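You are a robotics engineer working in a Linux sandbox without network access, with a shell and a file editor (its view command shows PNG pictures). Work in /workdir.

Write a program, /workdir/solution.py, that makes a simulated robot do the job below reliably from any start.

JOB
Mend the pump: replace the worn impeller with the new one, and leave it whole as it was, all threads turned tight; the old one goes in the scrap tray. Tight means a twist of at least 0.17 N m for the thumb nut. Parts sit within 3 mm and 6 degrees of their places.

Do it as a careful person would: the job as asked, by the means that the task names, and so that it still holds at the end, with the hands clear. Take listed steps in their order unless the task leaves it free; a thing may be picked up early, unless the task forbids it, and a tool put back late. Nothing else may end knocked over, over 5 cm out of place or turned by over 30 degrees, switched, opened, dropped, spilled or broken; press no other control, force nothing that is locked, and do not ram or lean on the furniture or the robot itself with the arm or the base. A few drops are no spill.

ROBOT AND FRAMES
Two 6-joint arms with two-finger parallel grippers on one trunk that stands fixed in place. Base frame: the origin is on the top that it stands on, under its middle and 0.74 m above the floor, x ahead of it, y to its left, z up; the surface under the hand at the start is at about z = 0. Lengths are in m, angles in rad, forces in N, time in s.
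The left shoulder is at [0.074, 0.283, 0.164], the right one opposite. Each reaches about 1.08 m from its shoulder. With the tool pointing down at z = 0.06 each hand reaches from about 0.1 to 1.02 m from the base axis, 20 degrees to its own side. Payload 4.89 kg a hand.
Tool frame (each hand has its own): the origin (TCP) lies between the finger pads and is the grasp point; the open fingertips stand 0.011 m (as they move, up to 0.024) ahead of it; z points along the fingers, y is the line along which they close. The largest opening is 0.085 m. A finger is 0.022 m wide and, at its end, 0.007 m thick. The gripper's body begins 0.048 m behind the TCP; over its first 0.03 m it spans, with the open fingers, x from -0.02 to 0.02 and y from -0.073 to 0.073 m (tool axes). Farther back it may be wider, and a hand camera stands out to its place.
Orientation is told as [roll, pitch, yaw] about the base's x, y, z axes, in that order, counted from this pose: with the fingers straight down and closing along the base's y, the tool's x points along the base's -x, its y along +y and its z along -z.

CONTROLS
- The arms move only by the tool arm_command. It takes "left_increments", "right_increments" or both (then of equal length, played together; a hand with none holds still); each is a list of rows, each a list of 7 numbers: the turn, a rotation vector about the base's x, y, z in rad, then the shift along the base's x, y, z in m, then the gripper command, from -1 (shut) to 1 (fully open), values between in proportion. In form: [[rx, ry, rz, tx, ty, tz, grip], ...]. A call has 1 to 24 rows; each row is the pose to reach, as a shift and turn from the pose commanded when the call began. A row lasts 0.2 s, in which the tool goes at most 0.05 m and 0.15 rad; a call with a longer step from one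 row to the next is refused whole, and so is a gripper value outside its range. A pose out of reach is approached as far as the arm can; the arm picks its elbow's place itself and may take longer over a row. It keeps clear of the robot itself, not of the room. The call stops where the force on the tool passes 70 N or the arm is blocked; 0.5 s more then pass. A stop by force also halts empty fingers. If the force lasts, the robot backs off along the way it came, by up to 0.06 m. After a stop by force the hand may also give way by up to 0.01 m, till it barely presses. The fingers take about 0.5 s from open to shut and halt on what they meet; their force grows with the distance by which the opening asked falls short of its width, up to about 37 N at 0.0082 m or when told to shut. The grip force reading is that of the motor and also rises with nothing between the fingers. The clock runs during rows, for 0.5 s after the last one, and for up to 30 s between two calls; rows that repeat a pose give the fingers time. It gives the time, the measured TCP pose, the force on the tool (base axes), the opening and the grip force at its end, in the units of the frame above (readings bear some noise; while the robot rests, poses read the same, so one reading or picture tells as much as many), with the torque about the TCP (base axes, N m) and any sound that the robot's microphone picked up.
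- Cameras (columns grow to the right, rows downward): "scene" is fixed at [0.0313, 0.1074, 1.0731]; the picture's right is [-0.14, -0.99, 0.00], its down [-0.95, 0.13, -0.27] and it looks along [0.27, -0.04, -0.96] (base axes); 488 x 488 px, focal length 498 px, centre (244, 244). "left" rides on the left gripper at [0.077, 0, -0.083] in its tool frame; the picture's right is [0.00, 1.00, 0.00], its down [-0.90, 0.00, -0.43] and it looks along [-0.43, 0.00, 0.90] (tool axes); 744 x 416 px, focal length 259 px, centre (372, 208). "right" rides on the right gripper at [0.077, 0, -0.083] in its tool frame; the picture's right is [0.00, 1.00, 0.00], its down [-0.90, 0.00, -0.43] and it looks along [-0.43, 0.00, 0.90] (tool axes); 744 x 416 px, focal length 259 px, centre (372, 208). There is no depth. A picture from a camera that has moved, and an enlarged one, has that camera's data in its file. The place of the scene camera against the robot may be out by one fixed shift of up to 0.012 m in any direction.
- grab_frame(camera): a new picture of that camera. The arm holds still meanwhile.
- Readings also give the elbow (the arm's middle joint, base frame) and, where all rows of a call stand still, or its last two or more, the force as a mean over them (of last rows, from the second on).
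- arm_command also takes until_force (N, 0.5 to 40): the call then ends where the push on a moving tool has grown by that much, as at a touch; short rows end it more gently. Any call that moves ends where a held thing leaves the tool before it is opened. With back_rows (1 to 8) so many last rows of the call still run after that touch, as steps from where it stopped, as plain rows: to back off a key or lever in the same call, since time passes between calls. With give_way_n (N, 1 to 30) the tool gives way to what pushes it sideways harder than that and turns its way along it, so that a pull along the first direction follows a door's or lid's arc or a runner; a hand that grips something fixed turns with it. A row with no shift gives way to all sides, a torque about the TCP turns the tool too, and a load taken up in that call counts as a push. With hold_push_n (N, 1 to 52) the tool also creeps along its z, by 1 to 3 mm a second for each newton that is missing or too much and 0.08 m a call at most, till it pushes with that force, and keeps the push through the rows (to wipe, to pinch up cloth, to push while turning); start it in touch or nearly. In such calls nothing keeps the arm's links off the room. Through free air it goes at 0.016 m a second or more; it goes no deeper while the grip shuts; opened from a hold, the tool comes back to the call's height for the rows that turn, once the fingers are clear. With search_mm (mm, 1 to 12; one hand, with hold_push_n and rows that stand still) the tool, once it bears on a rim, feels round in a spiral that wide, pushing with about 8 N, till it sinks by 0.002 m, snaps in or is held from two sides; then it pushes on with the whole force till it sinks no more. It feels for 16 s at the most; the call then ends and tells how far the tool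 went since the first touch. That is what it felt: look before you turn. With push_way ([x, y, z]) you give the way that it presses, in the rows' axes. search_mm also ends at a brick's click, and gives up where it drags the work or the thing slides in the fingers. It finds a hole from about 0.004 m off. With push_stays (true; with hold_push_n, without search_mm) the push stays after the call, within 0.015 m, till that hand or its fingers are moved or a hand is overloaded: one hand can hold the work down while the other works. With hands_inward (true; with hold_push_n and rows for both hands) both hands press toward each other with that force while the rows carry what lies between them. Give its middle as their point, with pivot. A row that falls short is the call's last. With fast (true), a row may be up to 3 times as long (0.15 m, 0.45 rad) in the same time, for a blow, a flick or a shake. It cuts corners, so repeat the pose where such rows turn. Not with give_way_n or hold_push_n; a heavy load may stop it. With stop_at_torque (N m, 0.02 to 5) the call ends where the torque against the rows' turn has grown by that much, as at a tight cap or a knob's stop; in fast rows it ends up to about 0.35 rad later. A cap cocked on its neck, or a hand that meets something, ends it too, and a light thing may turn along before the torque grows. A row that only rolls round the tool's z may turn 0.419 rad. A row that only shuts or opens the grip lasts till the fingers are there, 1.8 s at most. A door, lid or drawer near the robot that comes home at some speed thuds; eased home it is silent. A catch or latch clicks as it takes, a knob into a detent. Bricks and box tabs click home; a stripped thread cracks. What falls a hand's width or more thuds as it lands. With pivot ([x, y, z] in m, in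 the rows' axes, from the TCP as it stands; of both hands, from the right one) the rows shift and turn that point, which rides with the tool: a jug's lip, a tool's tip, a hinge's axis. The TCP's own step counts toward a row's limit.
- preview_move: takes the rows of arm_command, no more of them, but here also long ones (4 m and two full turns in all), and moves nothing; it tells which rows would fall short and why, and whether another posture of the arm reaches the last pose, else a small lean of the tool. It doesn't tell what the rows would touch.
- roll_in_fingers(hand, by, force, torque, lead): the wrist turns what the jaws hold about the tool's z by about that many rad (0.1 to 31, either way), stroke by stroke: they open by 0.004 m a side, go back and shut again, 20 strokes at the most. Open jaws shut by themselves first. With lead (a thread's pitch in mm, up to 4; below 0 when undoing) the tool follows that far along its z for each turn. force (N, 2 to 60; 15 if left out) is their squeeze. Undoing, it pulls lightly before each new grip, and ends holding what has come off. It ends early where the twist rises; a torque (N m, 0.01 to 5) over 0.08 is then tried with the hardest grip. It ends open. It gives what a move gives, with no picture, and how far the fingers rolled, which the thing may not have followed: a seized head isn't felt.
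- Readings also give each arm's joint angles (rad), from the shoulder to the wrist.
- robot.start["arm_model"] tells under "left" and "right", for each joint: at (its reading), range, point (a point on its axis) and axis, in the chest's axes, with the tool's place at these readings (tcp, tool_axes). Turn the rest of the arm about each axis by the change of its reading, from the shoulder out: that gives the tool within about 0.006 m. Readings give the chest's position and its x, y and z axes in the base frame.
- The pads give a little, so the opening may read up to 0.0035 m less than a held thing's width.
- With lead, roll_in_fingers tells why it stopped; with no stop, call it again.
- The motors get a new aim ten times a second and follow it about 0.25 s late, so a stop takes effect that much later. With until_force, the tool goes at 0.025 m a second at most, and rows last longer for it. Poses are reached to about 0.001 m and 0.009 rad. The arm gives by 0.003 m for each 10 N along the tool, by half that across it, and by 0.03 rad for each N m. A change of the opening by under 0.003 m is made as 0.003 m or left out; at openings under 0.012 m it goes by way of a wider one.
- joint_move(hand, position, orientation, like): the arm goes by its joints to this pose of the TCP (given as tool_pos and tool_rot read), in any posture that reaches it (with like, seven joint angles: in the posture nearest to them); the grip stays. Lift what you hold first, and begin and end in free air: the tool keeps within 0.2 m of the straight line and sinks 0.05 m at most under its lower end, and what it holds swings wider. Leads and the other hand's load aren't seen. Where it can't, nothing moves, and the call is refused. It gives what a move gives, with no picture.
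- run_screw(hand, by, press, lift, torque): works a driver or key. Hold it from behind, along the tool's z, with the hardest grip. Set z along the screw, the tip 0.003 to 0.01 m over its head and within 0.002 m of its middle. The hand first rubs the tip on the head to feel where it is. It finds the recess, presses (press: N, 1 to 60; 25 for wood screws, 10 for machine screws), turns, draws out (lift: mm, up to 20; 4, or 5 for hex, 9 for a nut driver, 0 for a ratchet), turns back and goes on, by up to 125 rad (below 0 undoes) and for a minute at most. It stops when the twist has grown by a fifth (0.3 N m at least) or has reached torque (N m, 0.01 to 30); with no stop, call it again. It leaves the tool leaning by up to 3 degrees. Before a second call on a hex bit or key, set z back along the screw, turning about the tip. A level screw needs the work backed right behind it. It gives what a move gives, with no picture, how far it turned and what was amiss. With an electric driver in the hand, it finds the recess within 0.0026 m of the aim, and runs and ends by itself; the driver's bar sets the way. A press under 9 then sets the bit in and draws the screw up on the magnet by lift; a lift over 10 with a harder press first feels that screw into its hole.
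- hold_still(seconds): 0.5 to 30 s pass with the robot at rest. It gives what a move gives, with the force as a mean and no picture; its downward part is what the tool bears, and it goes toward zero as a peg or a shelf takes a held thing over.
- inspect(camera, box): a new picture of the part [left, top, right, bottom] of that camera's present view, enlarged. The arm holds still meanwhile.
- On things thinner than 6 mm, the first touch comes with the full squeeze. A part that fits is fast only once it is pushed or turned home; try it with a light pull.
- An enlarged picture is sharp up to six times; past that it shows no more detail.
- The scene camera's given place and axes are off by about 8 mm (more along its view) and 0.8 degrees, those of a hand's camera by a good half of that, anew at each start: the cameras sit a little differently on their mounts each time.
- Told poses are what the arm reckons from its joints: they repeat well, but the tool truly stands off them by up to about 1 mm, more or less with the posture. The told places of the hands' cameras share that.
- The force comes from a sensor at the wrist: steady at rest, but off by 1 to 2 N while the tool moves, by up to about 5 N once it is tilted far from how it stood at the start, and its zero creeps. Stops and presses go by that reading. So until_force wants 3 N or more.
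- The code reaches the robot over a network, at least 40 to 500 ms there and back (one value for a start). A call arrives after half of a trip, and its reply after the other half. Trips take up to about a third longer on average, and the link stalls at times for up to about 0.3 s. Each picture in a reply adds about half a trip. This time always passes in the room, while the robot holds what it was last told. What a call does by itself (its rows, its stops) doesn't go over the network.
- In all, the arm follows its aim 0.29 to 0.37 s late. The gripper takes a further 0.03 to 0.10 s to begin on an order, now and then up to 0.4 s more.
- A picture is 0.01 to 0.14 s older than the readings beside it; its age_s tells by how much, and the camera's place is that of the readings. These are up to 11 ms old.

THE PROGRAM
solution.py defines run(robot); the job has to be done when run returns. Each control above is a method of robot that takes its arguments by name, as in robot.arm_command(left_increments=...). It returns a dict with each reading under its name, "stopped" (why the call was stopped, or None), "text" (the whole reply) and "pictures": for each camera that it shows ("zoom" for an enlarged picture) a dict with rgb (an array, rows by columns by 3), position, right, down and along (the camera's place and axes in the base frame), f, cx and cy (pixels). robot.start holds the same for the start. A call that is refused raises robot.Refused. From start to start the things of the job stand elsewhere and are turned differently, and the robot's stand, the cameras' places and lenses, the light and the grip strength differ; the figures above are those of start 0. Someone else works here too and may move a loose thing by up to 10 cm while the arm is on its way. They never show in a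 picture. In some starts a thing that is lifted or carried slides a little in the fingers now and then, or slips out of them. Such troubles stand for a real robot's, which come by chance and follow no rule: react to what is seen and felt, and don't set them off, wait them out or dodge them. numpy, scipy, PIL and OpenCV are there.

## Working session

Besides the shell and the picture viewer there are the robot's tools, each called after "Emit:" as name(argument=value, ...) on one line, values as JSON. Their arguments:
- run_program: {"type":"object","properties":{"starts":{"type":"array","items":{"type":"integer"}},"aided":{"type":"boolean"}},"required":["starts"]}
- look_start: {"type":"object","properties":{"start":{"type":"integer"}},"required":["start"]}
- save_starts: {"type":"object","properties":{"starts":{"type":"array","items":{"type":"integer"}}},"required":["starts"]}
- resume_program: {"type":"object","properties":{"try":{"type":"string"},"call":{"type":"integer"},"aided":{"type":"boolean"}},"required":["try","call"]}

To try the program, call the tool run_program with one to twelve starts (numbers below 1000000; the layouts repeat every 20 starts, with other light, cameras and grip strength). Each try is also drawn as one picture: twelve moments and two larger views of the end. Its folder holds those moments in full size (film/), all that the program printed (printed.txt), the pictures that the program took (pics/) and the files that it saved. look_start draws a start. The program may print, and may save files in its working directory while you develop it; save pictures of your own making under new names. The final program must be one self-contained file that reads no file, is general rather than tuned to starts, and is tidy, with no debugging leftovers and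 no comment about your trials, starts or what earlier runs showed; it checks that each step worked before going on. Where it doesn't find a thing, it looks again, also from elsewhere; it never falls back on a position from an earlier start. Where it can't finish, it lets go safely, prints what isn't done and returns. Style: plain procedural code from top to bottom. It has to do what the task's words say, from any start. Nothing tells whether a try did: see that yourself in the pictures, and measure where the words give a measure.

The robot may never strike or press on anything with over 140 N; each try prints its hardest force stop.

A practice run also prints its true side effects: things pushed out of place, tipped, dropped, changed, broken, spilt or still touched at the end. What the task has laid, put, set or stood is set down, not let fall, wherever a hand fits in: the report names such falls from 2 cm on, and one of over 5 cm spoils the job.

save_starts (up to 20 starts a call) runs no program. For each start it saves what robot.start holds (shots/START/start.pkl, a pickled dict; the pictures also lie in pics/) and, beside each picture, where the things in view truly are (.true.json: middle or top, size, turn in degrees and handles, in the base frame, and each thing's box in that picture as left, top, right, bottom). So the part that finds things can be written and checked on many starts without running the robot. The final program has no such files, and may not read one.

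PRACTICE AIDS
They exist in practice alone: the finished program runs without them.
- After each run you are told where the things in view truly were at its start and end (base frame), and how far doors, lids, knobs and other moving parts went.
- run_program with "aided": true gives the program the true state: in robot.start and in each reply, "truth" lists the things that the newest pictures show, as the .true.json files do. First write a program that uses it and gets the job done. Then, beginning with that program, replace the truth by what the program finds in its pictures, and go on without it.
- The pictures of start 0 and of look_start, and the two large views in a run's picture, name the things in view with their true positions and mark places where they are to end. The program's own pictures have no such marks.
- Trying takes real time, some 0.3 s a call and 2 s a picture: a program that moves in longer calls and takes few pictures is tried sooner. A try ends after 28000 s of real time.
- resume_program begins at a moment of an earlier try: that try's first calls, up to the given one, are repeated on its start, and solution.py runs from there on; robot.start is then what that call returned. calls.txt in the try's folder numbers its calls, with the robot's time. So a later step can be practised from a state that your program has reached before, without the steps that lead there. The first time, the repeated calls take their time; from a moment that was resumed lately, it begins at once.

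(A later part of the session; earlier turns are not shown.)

```bash
cd /workdir/dev; ls -la; wc -l p*.py; cat p1_motion.py
```

```text
total 168
drwxr-xr-x 2 agent agent 4096 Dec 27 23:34 .
drwxr-xr-x 7 agent agent 4096 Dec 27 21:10 ..
-rw-r--r-- 1 agent agent 1346 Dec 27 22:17 aid.py
-rw-r--r-- 1 agent agent 5707 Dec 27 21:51 base.py
-rw-r--r-- 1 agent agent  856 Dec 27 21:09 e1.py
-rw-r--r-- 1 agent agent  714 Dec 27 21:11 e2.py
-rw-r--r-- 1 agent agent  639 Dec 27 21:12 e3.py
-rw-r--r-- 1 agent agent  643 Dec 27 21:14 e4.py
-rw-r--r-- 1 agent agent  582 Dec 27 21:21 e5.py
-rw-r--r-- 1 agent agent 1252 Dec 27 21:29 e6.py
-rw-r--r-- 1 agent agent 1879 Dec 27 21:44 eA.py
-rw-r--r-- 1 agent agent  870 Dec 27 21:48 eB.py
-rw-r--r-- 1 agent agent 1483 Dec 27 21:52 eC.py
-rw-r--r-- 1 agent agent 7497 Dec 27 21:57 eD.py
-rw-r--r-- 1 agent agent 2797 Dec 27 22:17 eE.py
-rw-r--r-- 1 agent agent 4077 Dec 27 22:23 eF.py
-rw-r--r-- 1 agent agent  215 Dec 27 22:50 eG.py
-rw-r--r-- 1 agent agent  603 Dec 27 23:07 eH.py
-rw-r--r-- 1 agent agent  983 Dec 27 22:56 ex.py
-rw-r--r-- 1 agent agent  662 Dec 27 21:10 mont.py
-rw-r--r-- 1 agent agent 5221 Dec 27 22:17 motion.py
-rw-r--r-- 1 agent agent 1548 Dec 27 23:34 off.py
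-rw-r--r-- 1 agent agent 9470 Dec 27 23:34 p1_motion.py
-rw-r--r-- 1 agent agent 8799 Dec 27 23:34 p2_vision.py
-rw-r--r-- 1 agent agent 5906 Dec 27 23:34 p3_parts.py
-rw-r--r-- 1 agent agent 1098 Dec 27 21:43 t1.py
-rw-r--r-- 1 agent agent 1125 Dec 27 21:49 t2.py
-rw-r--r-- 1 agent agent  540 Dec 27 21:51 t3.py
-rw-r--r-- 1 agent agent  257 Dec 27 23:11 t4.py
-rw-r--r-- 1 agent agent 1269 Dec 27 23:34 t5.py
-rw-r--r-- 1 agent agent  608 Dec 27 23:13 t6.py
-rw-r--r-- 1 agent agent 1331 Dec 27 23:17 t7.py
-rw-r--r-- 1 agent agent 1042 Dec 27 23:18 t8.py
-rw-r--r-- 1 agent agent 1456 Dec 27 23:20 t9.py
  276 p1_motion.py
  188 p2_vision.py
  111 p3_parts.py
  575 total
"""Mend the pump: strip it down, swap the impeller and build it up again."""
from types import SimpleNamespace

import cv2
import numpy as np
from scipy import ndimage, optimize
from scipy.spatial.distance import cdist
from scipy.spatial.transform import Rotation

SIDE = {"left": 1, "right": -1}
OTHER = {"left": "right", "right": "left"}
UP = np.array([0.0, 0.0, 1.0])
STILL = np.zeros(3)
FINGERS_DOWN = Rotation.from_rotvec([0.0, np.pi, 0.0])
TRAVEL_Z = 0.38
TWIST_LIMIT = 2.8

state = SimpleNamespace()


class Trouble(Exception):
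    """A step did not work."""


# ---------------------------------------------------------------- poses
# A pose is (point, yaw, lean): the tool points down, turned by yaw, and is then tipped by the rotation
# vector lean. Its twist is its yaw counted from where the last wrist joint is centred.

def wrap(angle, period=2 * np.pi):
    return (angle + period / 2) % period - period / 2


def heading(angle):
    return np.array([np.cos(angle), np.sin(angle)])


def bearing(vector):
    return np.arctan2(vector[1], vector[0])


def distance(a, b):
    return np.hypot(a[0] - b[0], a[1] - b[1])


def at(xy, z):
    return np.array([xy[0], xy[1], z])


def upright(xy, z, yaw):
    return at(xy, z), yaw, STILL


def attitude(yaw, lean):
    return Rotation.from_rotvec(lean) * Rotation.from_rotvec(UP * yaw) * FINGERS_DOWN


def lean_towards(direction):
    """The rotation vector that tips the vertical onto direction."""
    axis = np.cross(UP, direction)
    return axis * np.arctan2(np.linalg.norm(axis), direction[2]) / max(np.linalg.norm(axis), 1e-9)


def yaw_and_lean(rotation):
    lean = lean_towards(rotation.apply(-UP))
    return bearing((Rotation.from_rotvec(-lean) * rotation).apply([-1.0, 0.0, 0.0])), lean


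def arm_base(hand):
    return np.array([0.06, 0.42 * SIDE[hand]])


def neutral_yaw(hand, point):
    reach = point[:2] - arm_base(hand)
    return bearing(reach) + SIDE[hand] * np.arcsin(min(1.0, 0.1333 / np.linalg.norm(reach)))


def nearest_yaw(hand, point, yaw, period=2 * np.pi):
    """The equivalent of yaw that twists the wrist least."""
    return neutral_yaw(hand, point) + np.clip(wrap(yaw - neutral_yaw(hand, point), period), -TWIST_LIMIT, TWIST_LIMIT)


def reading(hand, name):
    return state.reply[hand + "_" + name]


def position(hand):
    return np.array(reading(hand, "tool_pos"))


def orientation(hand):
    return Rotation.from_euler("xyz", reading(hand, "tool_rot")) * FINGERS_DOWN


def pose_of(hand):
    yaw, lean = yaw_and_lean(orientation(hand))
    joints = reading(hand, "joint angles")
    rough = SIDE[hand] * (joints[6] - joints[0])
    return position(hand), rough + wrap(yaw - rough), lean


def tool_yaw(hand):
    return pose_of(hand)[1]


def twist(hand):
    return tool_yaw(hand) - neutral_yaw(hand, position(hand))


def upward_force(hand):
    return reading(hand, "wrist_force")[2]


def turning_torque(hand):
    return reading(hand, "torque")[2]


# ---------------------------------------------------------------- moves

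def rows(hand, steps):
    return {hand + "_increments": [[*map(float, turn), *map(float, by), state.grip[hand]] for turn, by in steps]}


def send(hand, steps, **options):
    """Play (turn, shift) steps, counted from the present pose; tell why the arm stopped, if it did."""
    state.reply = state.robot.arm_command(**rows(hand, steps), **options)
    return state.reply["stopped"]


def steps_to(hand, poses):
    back = orientation(hand).inv()
    return [((attitude(yaw, lean) * back).as_rotvec(), point - position(hand)) for point, yaw, lean in poses]


def arc(hand, start, end, count=None):
    """Poses from start to end along an arc round the arm's base; rows apart unless a count is given."""
    first, last = [np.array([distance(point, arm_base(hand)), bearing(point[:2] - arm_base(hand)), point[2], yaw, *lean])
                   for point, yaw, lean in (start, end)]
    change = last - first
    length = np.linalg.norm(change[:3] * [1, max(first[0], last[0]), 1])
    count = count or int(max(length / 0.045, np.linalg.norm(change[3:]) / 0.13)) + 1
    return [(at(arm_base(hand) + way[0] * heading(way[1]), way[2]), way[3], way[4:])
            for way in np.linspace(first, last, count + 1)[1:]]


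def move(hand, pose):
    """Go to a pose through free air."""
    for _ in range(6):
        poses = arc(hand, pose_of(hand), pose)
        stopped = send(hand, steps_to(hand, poses[:24]))
        if stopped:
            raise Trouble(stopped)
        if len(poses) <= 24:
            break
    if np.linalg.norm(position(hand) - pose[0]) > 0.012 or abs(tool_yaw(hand) - pose[1]) > 0.1:
        raise Trouble("the %s hand fell short of %s" % (hand, np.round(pose[0], 3)))


def settle(hand, pose):
    """Go to a pose and take out what error is left."""
    for _ in range(4):
        move(hand, pose)
        if distance(position(hand), pose[0]) < 0.00025:
            break


def shift(hand, by, step=0.02, **options):
    count = int(np.clip(np.ceil(np.linalg.norm(by) / step), 1, 24))
    return send(hand, [(STILL, by * k / count) for k in range(1, count + 1)], **options)


def roll(hand, angle, rise=0.0, step=0.4, **options):
    count = int(np.clip(np.ceil(abs(angle) / step), 1, 24))
    return send(hand, [(UP * angle * k / count, UP * rise * k / count) for k in range(1, count + 1)], **options)


def feel_to(hand, point, force=4.0):
    """Creep to a point till something is felt; tell how far short the hand ended."""
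    shift(hand, point - position(hand), step=0.003, until_force=force)
    return np.linalg.norm(point - position(hand))


def touch_down(hand, lowest, force=4.0):
    """Sink till something is felt, to lowest at the most; give the height reached."""
    feel_to(hand, at(position(hand), lowest), force)
    return position(hand)[2]


def jaws(hand, width):
    state.grip[hand] = float(np.clip(width / 0.0425 - 1, -1, 1))
    send(hand, [(STILL, STILL)])
    return reading(hand, "opening")


def rise(hand, z=TRAVEL_Z):
    if position(hand)[2] < z - 0.01:
        move(hand, upright(position(hand), z, tool_yaw(hand)))


def travel(hand, xy, yaw, z=TRAVEL_Z):
    rise(hand, z)
    move(hand, upright(xy, z, yaw))


def rest(hand):
    corner = np.array([0.45, 0.52 * SIDE[hand]])
    if distance(position(hand), corner) > 0.02 or position(hand)[2] < 0.48:
        rise(hand)
        move(hand, upright(corner, 0.5, neutral_yaw(hand, corner)))


# ---------------------------------------------------------------- keeping clear
# Arms and obstacles are both modelled as balls: rows of (x, y, z, radius).

HAND_BALLS = np.array([[0, 0.03, -0.055, 0.03], [0, -0.03, -0.055, 0.03],
                       [0.08, 0.012, -0.095, 0.035], [0.08, -0.012, -0.095, 0.035]])


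def rod(start, end, radius, count=12):
    return np.linspace([*start, radius], [*end, radius], count)


def arm_balls(hand, pose):
    """The arm from the shoulder to the hand camera."""
    point, turn = pose[0], attitude(*pose[1:])
    along = turn.apply(UP)
    wrist = point - 0.242 * along
    swing = neutral_yaw(hand, wrist)
    ahead, inward = at(heading(swing), 0.0), at(heading(swing - SIDE[hand] * np.pi / 2), 0.0)
    link = np.cross(inward, along) * SIDE[hand]
    bend = wrist - 0.0997 * link / np.linalg.norm(link)
    shoulder, knuckle = at(arm_base(hand), 0.164), bend - 0.1333 * inward
    span = np.linalg.norm(knuckle - shoulder)
    raised = np.arctan2(knuckle[2] - shoulder[2], (knuckle - shoulder) @ ahead)
    raised += np.arccos(min(1.0, (0.425 ** 2 + span ** 2 - 0.3922 ** 2) / (2 * 0.425 * span)))
    elbow = shoulder + 0.425 * (ahead * np.cos(raised) + UP * np.sin(raised))
    return np.vstack([rod(shoulder + 0.137 * inward, elbow + 0.137 * inward, 0.055), rod(elbow, knuckle, 0.045),
                      rod(knuckle, bend, 0.045, 4), rod(bend, wrist, 0.045, 4), rod(wrist, point - 0.09 * along, 0.045, 5),
                      np.c_[point + turn.apply(HAND_BALLS[:, :3]), HAND_BALLS[:, 3]]])


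def gap(balls, others):
    return (cdist(balls[:, :3], others[:, :3]) - balls[:, 3:] - others[:, 3]).min()


def obstacles(pump=True):
    """The leaflet, the trunk, the strainer where it is put aside, and the pump."""
    balls = []
    for foot in (0, 4):
        for k in np.linspace(0, 1, 14):
            balls.append(rod(*(state.leaflet[foot:foot + 2] * (1 - k) + state.leaflet[2:4] * k), 0.006, 18))
    balls.append(rod(UP * 0.02, UP * 0.5, 0.04))
    balls += [rod(at(part.xy, 0.02), at(part.xy, 0.03), 0.06, 2) for part in state.aside if part.name == "strainer"]
    if pump:
        balls.append(rod(at(state.pump.xy, 0.03), at(state.pump.xy, 0.125), 0.06, 4))
    return np.vstack(balls)


def room(hand, pose, pump=True):
    """How far the arm at a pose is from the nearest obstacle."""
    return gap(arm_balls(hand, pose), obstacles(pump))


def can_go(hand, *poses):
    """Whether the arm can get through these poses one after another without meeting the robot itself."""
    path = [pose_of(hand)]
    for pose in poses:
        path += arc(hand, path[-1], pose, min(6, 24 // len(poses)))
    return "would fall short" not in state.robot.preview_move(**rows(hand, steps_to(hand, path[1:])))["text"]


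def can_reach(hand, pose):
    """Whether the arm can travel to above a pose and come down onto it."""
    return can_go(hand, upright(position(hand), max(position(hand)[2], TRAVEL_Z), tool_yaw(hand)),
                  upright(pose[0], TRAVEL_Z, pose[1]), pose)
```

```bash
cd /workdir/dev; cat p2_vision.py
```

```text
# ---------------------------------------------------------------- pictures

MAT_COLOUR = np.array([110.0, 142.0, 127.0])
# Ranges of hue (degrees), saturation and value, after balancing on the mat.
TINTS = {"mat": ((125, 180), (0.12, 0.6), (0.15, 9)), "white": ((0, 360), (-1, 0.13), (0.6, 9)),
         "grey": ((0, 360), (-1, 0.12), (0.42, 9)), "black": ((0, 360), (-1, 0.3), (0, 0.42)),
         "blue": ((195, 230), (0.45, 2), (0.15, 9)), "red": ((342, 368), (0.33, 2), (0.15, 9)),
         "orange": ((8, 33), (0.3, 2), (0.15, 9)), "brass": ((37, 62), (0.3, 2), (0.25, 9))}


def mount_of(camera, picture):
    """Where a camera sits on its hand; for the scene camera, in the room."""
    turn = Rotation.from_matrix(np.array([picture["right"], picture["down"], picture["along"]]).T)
    if camera not in SIDE:
        return np.array(picture["position"]), turn
    back = orientation(camera).inv()
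    return back.apply(picture["position"] - position(camera)), back * turn


def bare_view(camera, picture):
    return SimpleNamespace(camera=camera, poses={hand: pose_of(hand) for hand in SIDE}, focal=picture["f"],
                           middle=np.array([picture["cx"], picture["cy"]]) - 0.5)


def make_view(camera, picture):
    """A picture balanced on the mat's colour, with the poses of the hands."""
    view, image = bare_view(camera, picture), picture["rgb"].astype(np.float32)
    hue, saturation, value = cv2.split(cv2.cvtColor(image / 255, cv2.COLOR_RGB2HSV))
    mat = (hue > 115) & (hue < 182) & (saturation > 0.1) & (value > 0.15)
    if mat.mean() > 0.1:
        state.gain[camera] = (MAT_COLOUR / np.median(image[mat], axis=0)).astype(np.float32)
    view.hsv = cv2.cvtColor(cv2.GaussianBlur(image * state.gain[camera], (0, 0), 0.6) / 255, cv2.COLOR_RGB2HSV)
    return view


def photo(camera):
    return make_view(camera, state.robot.grab_frame(camera=camera)["pictures"][camera])


def close_up(hand, point, half):
    """An enlarged picture of what lies within half of a point."""
    lens = state.robot.start["pictures"][hand]
    pixels = project(bare_view(hand, lens), sheet(point, point[2], half, half).reshape(-1, 3))
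    size = np.array(lens["rgb"].shape[1::-1])
    low = np.clip(pixels.min(axis=0), 0, size - 70)
    box = np.r_[low, np.clip(pixels.max(axis=0), low + 70, size)].astype(int).tolist()
    return make_view(hand, state.robot.inspect(camera=hand, box=box)["pictures"]["zoom"])


def camera_pose(view, mount=None):
    offset, turn = mount or state.mount[view.camera]
    if view.camera not in SIDE:
        return offset, turn
    point, yaw, lean = view.poses[view.camera]
    return point + attitude(yaw, lean).apply(offset), attitude(yaw, lean) * turn


def project(view, points, mount=None):
    place, turn = camera_pose(view, mount)
    local = (points - place) @ turn.as_matrix()
    return view.middle + view.focal * local[..., :2] / np.maximum(local[..., 2:], 1e-3)


def layer(view, name):
    """A picture's brightness ("light", as a logarithm), or where it shows one of the tints."""
    if name == "light":
        return np.log(view.hsv[..., 2] + 0.05)
    low, high = np.array(TINTS[name]).T
    return np.all((view.hsv - low) % 360 < high - low, axis=2).astype(np.float32)


def sample(view, values, points, outside=None):
    """The values of a layer at a sheet of points in the room."""
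    outside = float(values.mean()) if outside is None else outside
    return cv2.remap(values, project(view, points).astype(np.float32), None, cv2.INTER_LINEAR, borderValue=outside)


def sheet(centre, z, half, cell):
    """A level square of points; its first index runs along x, its second along y."""
    steps = np.arange(-round(half / cell), round(half / cell) + 1) * cell
    x, y = np.meshgrid(centre[0] + steps, centre[1] + steps, indexing="ij")
    return np.dstack([x, y, np.full_like(x, z)])


def ring_mean(values, inner, outer, cell):
    """For each cell, the mean of the values between two radii round it."""
    steps = np.arange(-int(outer / cell) - 1, int(outer / cell) + 2)
    radius = np.hypot(*np.meshgrid(steps, steps))
    ring = np.clip(outer / cell - radius + 0.5, 0, 1) - (np.clip(inner / cell - radius + 0.5, 0, 1) if inner else 0)
    return cv2.filter2D(values, -1, (ring / ring.sum()).astype(np.float32))


def peak(scores):
    return np.unravel_index(np.argmax(scores), scores.shape)


def outline(view, corners, shrink=1):
    """The pixels that a convex body covers."""
    mask = np.zeros(np.array(view.hsv.shape[:2]) // shrink, np.uint8)
    pixels = np.clip(project(view, corners) / shrink, -2000, 2000)
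    return cv2.fillConvexPoly(mask, cv2.convexHull((pixels * 16).astype(np.int32)), 1, shift=4)


# ---------------------------------------------------------------- the table

TABLE_CELL = 0.005
# The leaflet is a tent card; its corners as (towards the reader, along the fold, up).
TENT = np.array([(u, v, z) for u, z in ((0.0965, 0.0), (-0.06, 0.265), (-0.0965, 0.0)) for v in (-0.21, 0.21)])


def table_sheet(z):
    return sheet((0.3, 0.0), z, 0.9, TABLE_CELL)


def hidden_by_robot(view):
    """The pixels that show the arms or the dark fingers."""
    mask = (view.hsv[..., 2] < 0.22).astype(np.uint8)
    place, turn = camera_pose(view)
    for hand, pose in view.poses.items():
        for ball in arm_balls(hand, pose)[:24 if hand == view.camera else None]:
            if (ball[:3] - place) @ turn.apply(UP) > 0.1:
                mask |= outline(view, ball[:3] + 1.15 * ball[3] * np.vstack([np.eye(3), -np.eye(3)]))
    return mask > 0


def seen_share(views, colour, z):
    """For each table cell, the share of the views that show that colour at that height over it."""
    shares = [sample(view, np.where(view.hidden, np.float32("nan"), layer(view, colour)), table_sheet(z), np.nan)
              for view in views]
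    return (np.nansum(shares, axis=0) / (np.isfinite(shares).sum(axis=0) + 0.5)).astype(np.float32)


def find_mat(views):
    """The table cells within the mat's border."""
    labels, _ = ndimage.label(ndimage.binary_opening(seen_share(views, "mat", 0.0) > 0.3, iterations=3))
    mat = ((labels > 0) & (np.bincount(labels.ravel())[labels] * TABLE_CELL ** 2 > 0.04)).astype(np.uint8)
    if not mat.any():
        raise Trouble("the mat was not found")
    return cv2.fillConvexPoly(mat, cv2.convexHull(cv2.findNonZero(mat)), 1) > 0


def find_leaflet(views, mat):
    """Fit the tent card's outline to the white paper in all views; give its corners."""
    papers = [(1.5 * layer(view, "white") - 1.5 * layer(view, "mat") - 0.5) * ~view.hidden for view in views]
    small = [cv2.resize(paper, np.array(paper.shape[::-1]) // 4, interpolation=cv2.INTER_AREA) for paper in papers]

    def corners(guess):
        return Rotation.from_rotvec(UP * guess[2]).apply(TENT) + at(guess, 0.0)

    def misfit(guess):
        return -sum(float((outline(view, corners(guess), 4) * paper).sum()) for view, paper in zip(views, small))

    level = table_sheet(0.1)
    votes = sum(sample(view, paper, level, 0.0) for view, paper in zip(views, papers))
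    middle = level[peak(np.where(mat, ndimage.gaussian_filter(votes, 0.05 / TABLE_CELL), -np.inf))]
    guesses = [at(xy, yaw) for xy in sheet(middle, 0.0, 0.12, 0.06).reshape(-1, 3) for yaw in np.arange(16) * np.pi / 8]
    fits = [minimise(misfit, guess, [0.03, 0.03, 0.2]) for guess in sorted(guesses, key=misfit)[:6]]
    return corners(min(fits, key=misfit))


def minimise(cost, guess, steps):
    simplex = guess + np.vstack([np.zeros(len(steps)), np.diag(steps)])
    options = {"initial_simplex": simplex, "xatol": min(steps) / 30, "fatol": np.inf}
    return optimize.minimize(cost, guess, method="Nelder-Mead", options=options).x


def find_patch(views, mat, colour, z, radius):
    """Where on the mat the views agree on a lone patch of that colour at that height, or None."""
    votes = seen_share(views, colour, z)
    scores = ring_mean(votes, 0, radius, TABLE_CELL) - 2 * ring_mean(votes, 1.6 * radius, 2.4 * radius, TABLE_CELL)
    scores *= ndimage.binary_erosion(mat, iterations=6)
    state.score = scores.max(); state.scores=scores #DEV
    return table_sheet(z)[peak(scores)][:2] if scores.max() > 0.15 else None


def read_table(views):
    """Find the leaflet and the bare mat; give where the pump, the tray and the new impeller are."""
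    for view in views:
        view.hidden = hidden_by_robot(view)
    mat = find_mat(views)
    state.leaflet = find_leaflet(views, mat)
    state.bare = mat & ndimage.binary_closing(seen_share(views, "mat", 0.0) > 0.5)
    pump = find_patch(views, mat, "blue", 0.188, 0.05)
    for view in views:
        view.hidden |= outline(view, state.leaflet) > 0
    return pump, find_patch(views, mat, "red", 0.01, 0.06), find_patch(views, mat, "orange", 0.018, 0.02)
```

```bash
cd /workdir/dev; cat p3_parts.py; cat off.py; cat t5.py; cat ex.py
```

```text
# ---------------------------------------------------------------- parts seen from close by

# A pattern is the least score that counts and its rings: (layer, inner radius, outer radius, weight).
STRAINER_RIM = (0.3, [("blue", 0.0455, 0.0505, 1), ("blue", 0.0525, 0.056, -1), ("blue", 0.036, 0.043, -0.5)])
FLANGE = (0.4, [("grey", 0.046, 0.053, 1), ("grey", 0.056, 0.061, -1)])
GASKET = (0.15, [("light", 0.0254, 0.0262, -1), ("light", 0.0244, 0.0251, 0.5), ("light", 0.0266, 0.0273, 0.5)])
NUT_FACE = (1.0, [("brass", 0.004, 0.0105, 1), ("brass", 0.016, 0.022, -1),
                  ("light", 0.0032, 0.006, 0.5), ("light", 0, 0.0026, -0.5)])
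COVER_PLATE = (0.45, [("black", 0, 0.027, 1), ("black", 0.047, 0.056, -1)])
IMPELLER_DISC = (0.5, [("orange", 0, 0.022, 1), ("orange", 0.027, 0.035, -1)])
HUB_FACE = (0.7, [("orange", 0.0035, 0.012, 0.7), ("light", 0.003, 0.0055, 0.7), ("light", 0, 0.0023, -0.7)])
TRAY = (0.5, [("red", 0, 0.075, 1)])

# Heights on the pump, and how far the studs stand from its axis.
SPOUT_Z, FLANGE_Z, GASKET_Z, NUT_TOP = 0.099, 0.129, 0.150, 0.180
STUD_RADIUS = 0.036


def locate(view, pattern, guess, reach):
    """The middle of a round thing that lies at the height of guess and within reach of it, or None."""
    least, rings = pattern
    layers = {name: layer(view, name) for name, *_ in rings}
    coarse = max(0.0004, reach / 130)
    for cell, half in ((coarse, reach), (0.0002, 2 * coarse)):
        points = sheet(guess, guess[2], half, cell)
        scores = np.zeros(points.shape[:2])
        for name, inner, outer, weight in rings:
            edge = int(outer / cell) + 2
            values = sample(view, layers[name], sheet(guess, guess[2], (len(points) // 2 + edge) * cell, cell))
            scores += weight * ring_mean(values, inner, outer, cell)[edge:-edge, edge:-edge]
        if guess[2] < 0.1 and reach > 0.05:
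            scores -= 9 * sample(view, outline(view, state.leaflet).astype(np.float32), points, 1.0)
        guess = points[peak(scores)]
    note("locate", pattern, scores.max(), guess) #DEV
    return guess if scores.max() > least else None


def cover_edge(grown):
    """Points round the cover's plate, whose outline is stretched over three circles."""
    angles = np.linspace(0, 2 * np.pi, 180, endpoint=False)
    support = np.maximum(0.028, STUD_RADIUS * np.abs(np.cos(angles)) + 0.009) + grown
    radii = (support / np.maximum(np.cos(angles[:, None] - angles), 1e-6)).min(axis=1)
    return radii * np.exp(1j * angles)


def locate_cover(view, guess):
    """The cover's middle and the heading of its long axis, from the step in brightness round its edge, or None."""
    cell, half = 0.0003, 0.063
    light = cv2.GaussianBlur(sample(view, layer(view, "light"), sheet(guess, guess[2], half, cell)), (0, 0), 1.5)
    edges = np.array([cover_edge(-0.0012), cover_edge(0.0012)])

    def misfit(fit):
        points = (edges * np.exp(1j * fit[2]) + complex(fit[0] + half, fit[1] + half)) / cell
        inside, outside = ndimage.map_coordinates(light, [points.real, points.imag], order=1, mode="nearest")
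        return -np.tanh(2 * (outside - inside)).mean()

    guesses = [at(xy, yaw) for xy in sheet((0, 0), 0.0, 0.009, 0.0015).reshape(-1, 3) for yaw in np.arange(30) * np.pi / 30]
    fit = minimise(misfit, min(guesses, key=misfit), [0.001, 0.001, 0.03])
    note("cover", -misfit(fit), guess + at(fit, 0.0), np.degrees(fit[2])) #DEV
    return (guess + at(fit, 0.0), fit[2]) if misfit(fit) < -0.25 else None


def locate_spout(views, centre):
    """The heading of the pale stub that sticks out of the pump's side, or None."""
    angles = np.linspace(-np.pi, np.pi, 720, endpoint=False)
    radii = np.linspace(0.060, 0.065, 6)[:, None]
    points = np.dstack([centre[0] + radii * np.cos(angles), centre[1] + radii * np.sin(angles),
                        np.full((len(radii), len(angles)), SPOUT_Z)])
    total, weight = 0.0, 0.3
    for view in views:
        pale = sample(view, layer(view, "grey"), points).mean(axis=0)
        stub = ndimage.uniform_filter1d(pale, 29, mode="wrap")
        stub -= np.maximum(np.roll(stub, 29), np.roll(stub, -29)) / 2 + (np.roll(stub, 29) + np.roll(stub, -29)) / 4
        in_sight = np.clip(((camera_pose(view)[0][:2] - centre[:2]) @ heading(angles) - 0.01) / 0.03, 0, 1)
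        total, weight = total + stub * in_sight, weight + in_sight
    scores = ndimage.gaussian_filter1d(total / weight, 3, mode="wrap")
    note("spout", scores.max(), np.degrees(angles[np.argmax(scores)])) #DEV
    state.scores = scores #DEV
    return angles[np.argmax(scores)] if scores.max() > 0.3 else None


def crossing(views, points):
    """Where the lines of sight from the views through these points meet."""
    matrix, target = np.zeros((3, 3)), np.zeros(3)
    for view, point in zip(views, points):
        ray = point - camera_pose(view)[0]
        across = np.eye(3) - np.outer(ray, ray) / (ray @ ray)
        matrix, target = matrix + across, target + across @ point
    return np.linalg.solve(matrix, target)


def fit_mount(hand, sightings, marks):
    """Correct a hand camera's mount so that all sightings (view, index of the mark, pixel) agree."""
    offset, turn = state.mount[hand]

    def mount(x):
        return offset + x[:3], turn * Rotation.from_rotvec(x[3:6])

    def moved(x):
        return [mark + at(by, 0.0) for mark, by in zip(marks, x[6:].reshape(-1, 2))]

    def errors(x):
        misses = [(project(view, moved(x)[k], mount(x)) - pixel) * 250 / view.focal for view, k, pixel in sightings]
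        return np.concatenate([*misses, x[:3] * 40, x[3:6] * 10])

    fit = optimize.least_squares(errors, np.zeros(6 + 2 * len(marks)), loss="soft_l1", f_scale=0.3, x_scale=0.01)
    state.mount[hand] = mount(fit.x)
    note("mount", hand, len(sightings), np.median(np.abs(fit.fun[:-6])), np.abs(fit.fun[:-6]).max(), fit.x[:6] * 1000) #DEV
    return moved(fit.x)


from ex import *
import glob,time
NOTES=[]
def note(*a): NOTES.append(a)
def use(*parts):
    g=globals()
    exec(compile(''.join(open('/workdir/dev/'+p).read() for p in parts),'parts','exec'),g)
use('p1_motion.py','p2_vision.py','p3_parts.py')
np.set_printoptions(linewidth=220,suppress=True)
def mk(l):
    state.reply=l['read']
    if l['hand']=='scene': state.mount['scene']=mount_of('scene',l['pic'])
    v=make_view(l['hand'],l['pic']); v.image=l['pic']['rgb']*state.gain[l['hand']]; return v
def nominal():
    state.mount={h:(np.array([0.077,0,-0.0831]),Rotation.from_euler('xyz',[-0.4448,0,np.pi/2])) for h in SIDE}
    state.gain={h:np.ones(3,np.float32) for h in ('left','right','scene')}
def truth(L):
    T={}
    for l in L:
        for x in l['truth'] or []: T[x['name']]=x
    return T
def surveys(): return [os.path.basename(r) for r in sorted(glob.glob('/workdir/runs/01[78]_start*'),key=lambda r:int(r.split('start')[1]))]
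def rect(v,c,z,half,n=300): return sample(v,v.image,sheet(c,z,half,2*half/n),0)
def cal(L,tag='cal',pattern=NUT_FACE,name='thumb nut',z=0.18):
    nominal(); S=[]; C=[l for l in L if l['tag']==tag]; h=C[0]['hand']
    N=[at(x['centre'],z) for x in max([c['truth'] for c in C]+([L[0]['truth'],L[3]['truth'],L[6]['truth']] if tag!='cal' else []),key=lambda t:sum(x['name']==name for x in t)) if x['name']==name]
    for l in C:
        v=mk(l)
        for k,n in enumerate(N):
            p=locate(v,pattern,n,0.03)
            if p is not None: S.append((v,k,project(v,p)))
    return h,fit_mount(h,S,N),N
from off import *
for r in surveys()+['013_start11','014_start8','014_start3']:
    L=load(r); T={**layout(int(r.split('start')[1])),**truth(L[:11])}; nominal(); t=time.time()
    V=[mk(l) for l in L if l['tag'] in('survey','scene')]
    P=read_table(V); s2=state.scores.copy(); s2[np.linalg.norm(table_sheet(0)[...,:2]-P[2],axis=2)<0.05]=0
    lf=T.get('pump leaflet',dict(centre=[.277,.01,.133],yaw=93)); c=state.leaflet[[0,1,4,5]].mean(0); d=state.leaflet[0]-state.leaflet[4]
    print(r,'leaf',np.round((c-lf['centre'])[:2]*1000),round(np.degrees(wrap(np.arctan2(d[1],d[0])-np.radians(lf['yaw']-90)))),end='')
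    for p,n in zip(P,('pump strainer','scrap','new impeller')): print('',np.round((p-T[n].get('centre',T[n].get('top'))[:2])*1000),end='')
    print(' or %.2f %.2f'%(state.score,s2.max()),end=' ')
    NOTES.clear(); h,m,N=cal(L,'strainer',STRAINER_RIM,'pump strainer',0.185); sc=np.round([n[2] for n in NOTES[:-1]],2)
    sp=locate_spout([mk(l) for l in L if l['tag']=='strainer'],m[0]); s=state.scores; s2=np.roll(s,-np.argmax(s))[40:-40].max()
    print('strainer',np.round((m[0]-N[0])[:2]*1000,1),sc,'spout %.2f %.2f'%(s.max(),s2),None if sp is None else round(np.degrees(wrap(sp-np.radians(T['pump strainer']['yaw']+90))),1),' %.1fs'%(time.time()-t))
import pickle,cv2,numpy as np,sys,os,glob
def load(run): return pickle.load(open('/workdir/runs/%s/log.pkl'%run,'rb'))
def mont(ims,cols,out='/tmp/m.png',scale=1):
    ims=[np.dstack([i]*3) if i.ndim==2 else i for i in ims]
    ims=[cv2.resize(np.clip(i,0,255).astype(np.uint8),None,fx=scale,fy=scale,interpolation=cv2.INTER_AREA if scale<1 else cv2.INTER_CUBIC) for i in ims]
    H=max(i.shape[0] for i in ims);W=max(i.shape[1] for i in ims)
    M=np.zeros((H*((len(ims)+cols-1)//cols),W*cols,3),np.uint8)
    for k,i in enumerate(ims): M[k//cols*H:k//cols*H+i.shape[0],k%cols*W:k%cols*W+i.shape[1]]=i
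    cv2.imwrite(out,M[...,::-1]); print(M.shape)
import json
def layout(s):
    T={}
    for f in glob.glob('/workdir/shots/%d/pics/*.true.json'%(s%20)):
        t=json.load(open(f)); t=t.get('things',t) if isinstance(t,dict) else t
        for x in t: T[x['name']]=x
    if s%20==11: T['pump leaflet']=dict(centre=[-0.212,0.079,0.133],yaw=44.0,size=[.42,.193,.265])
    return T
```

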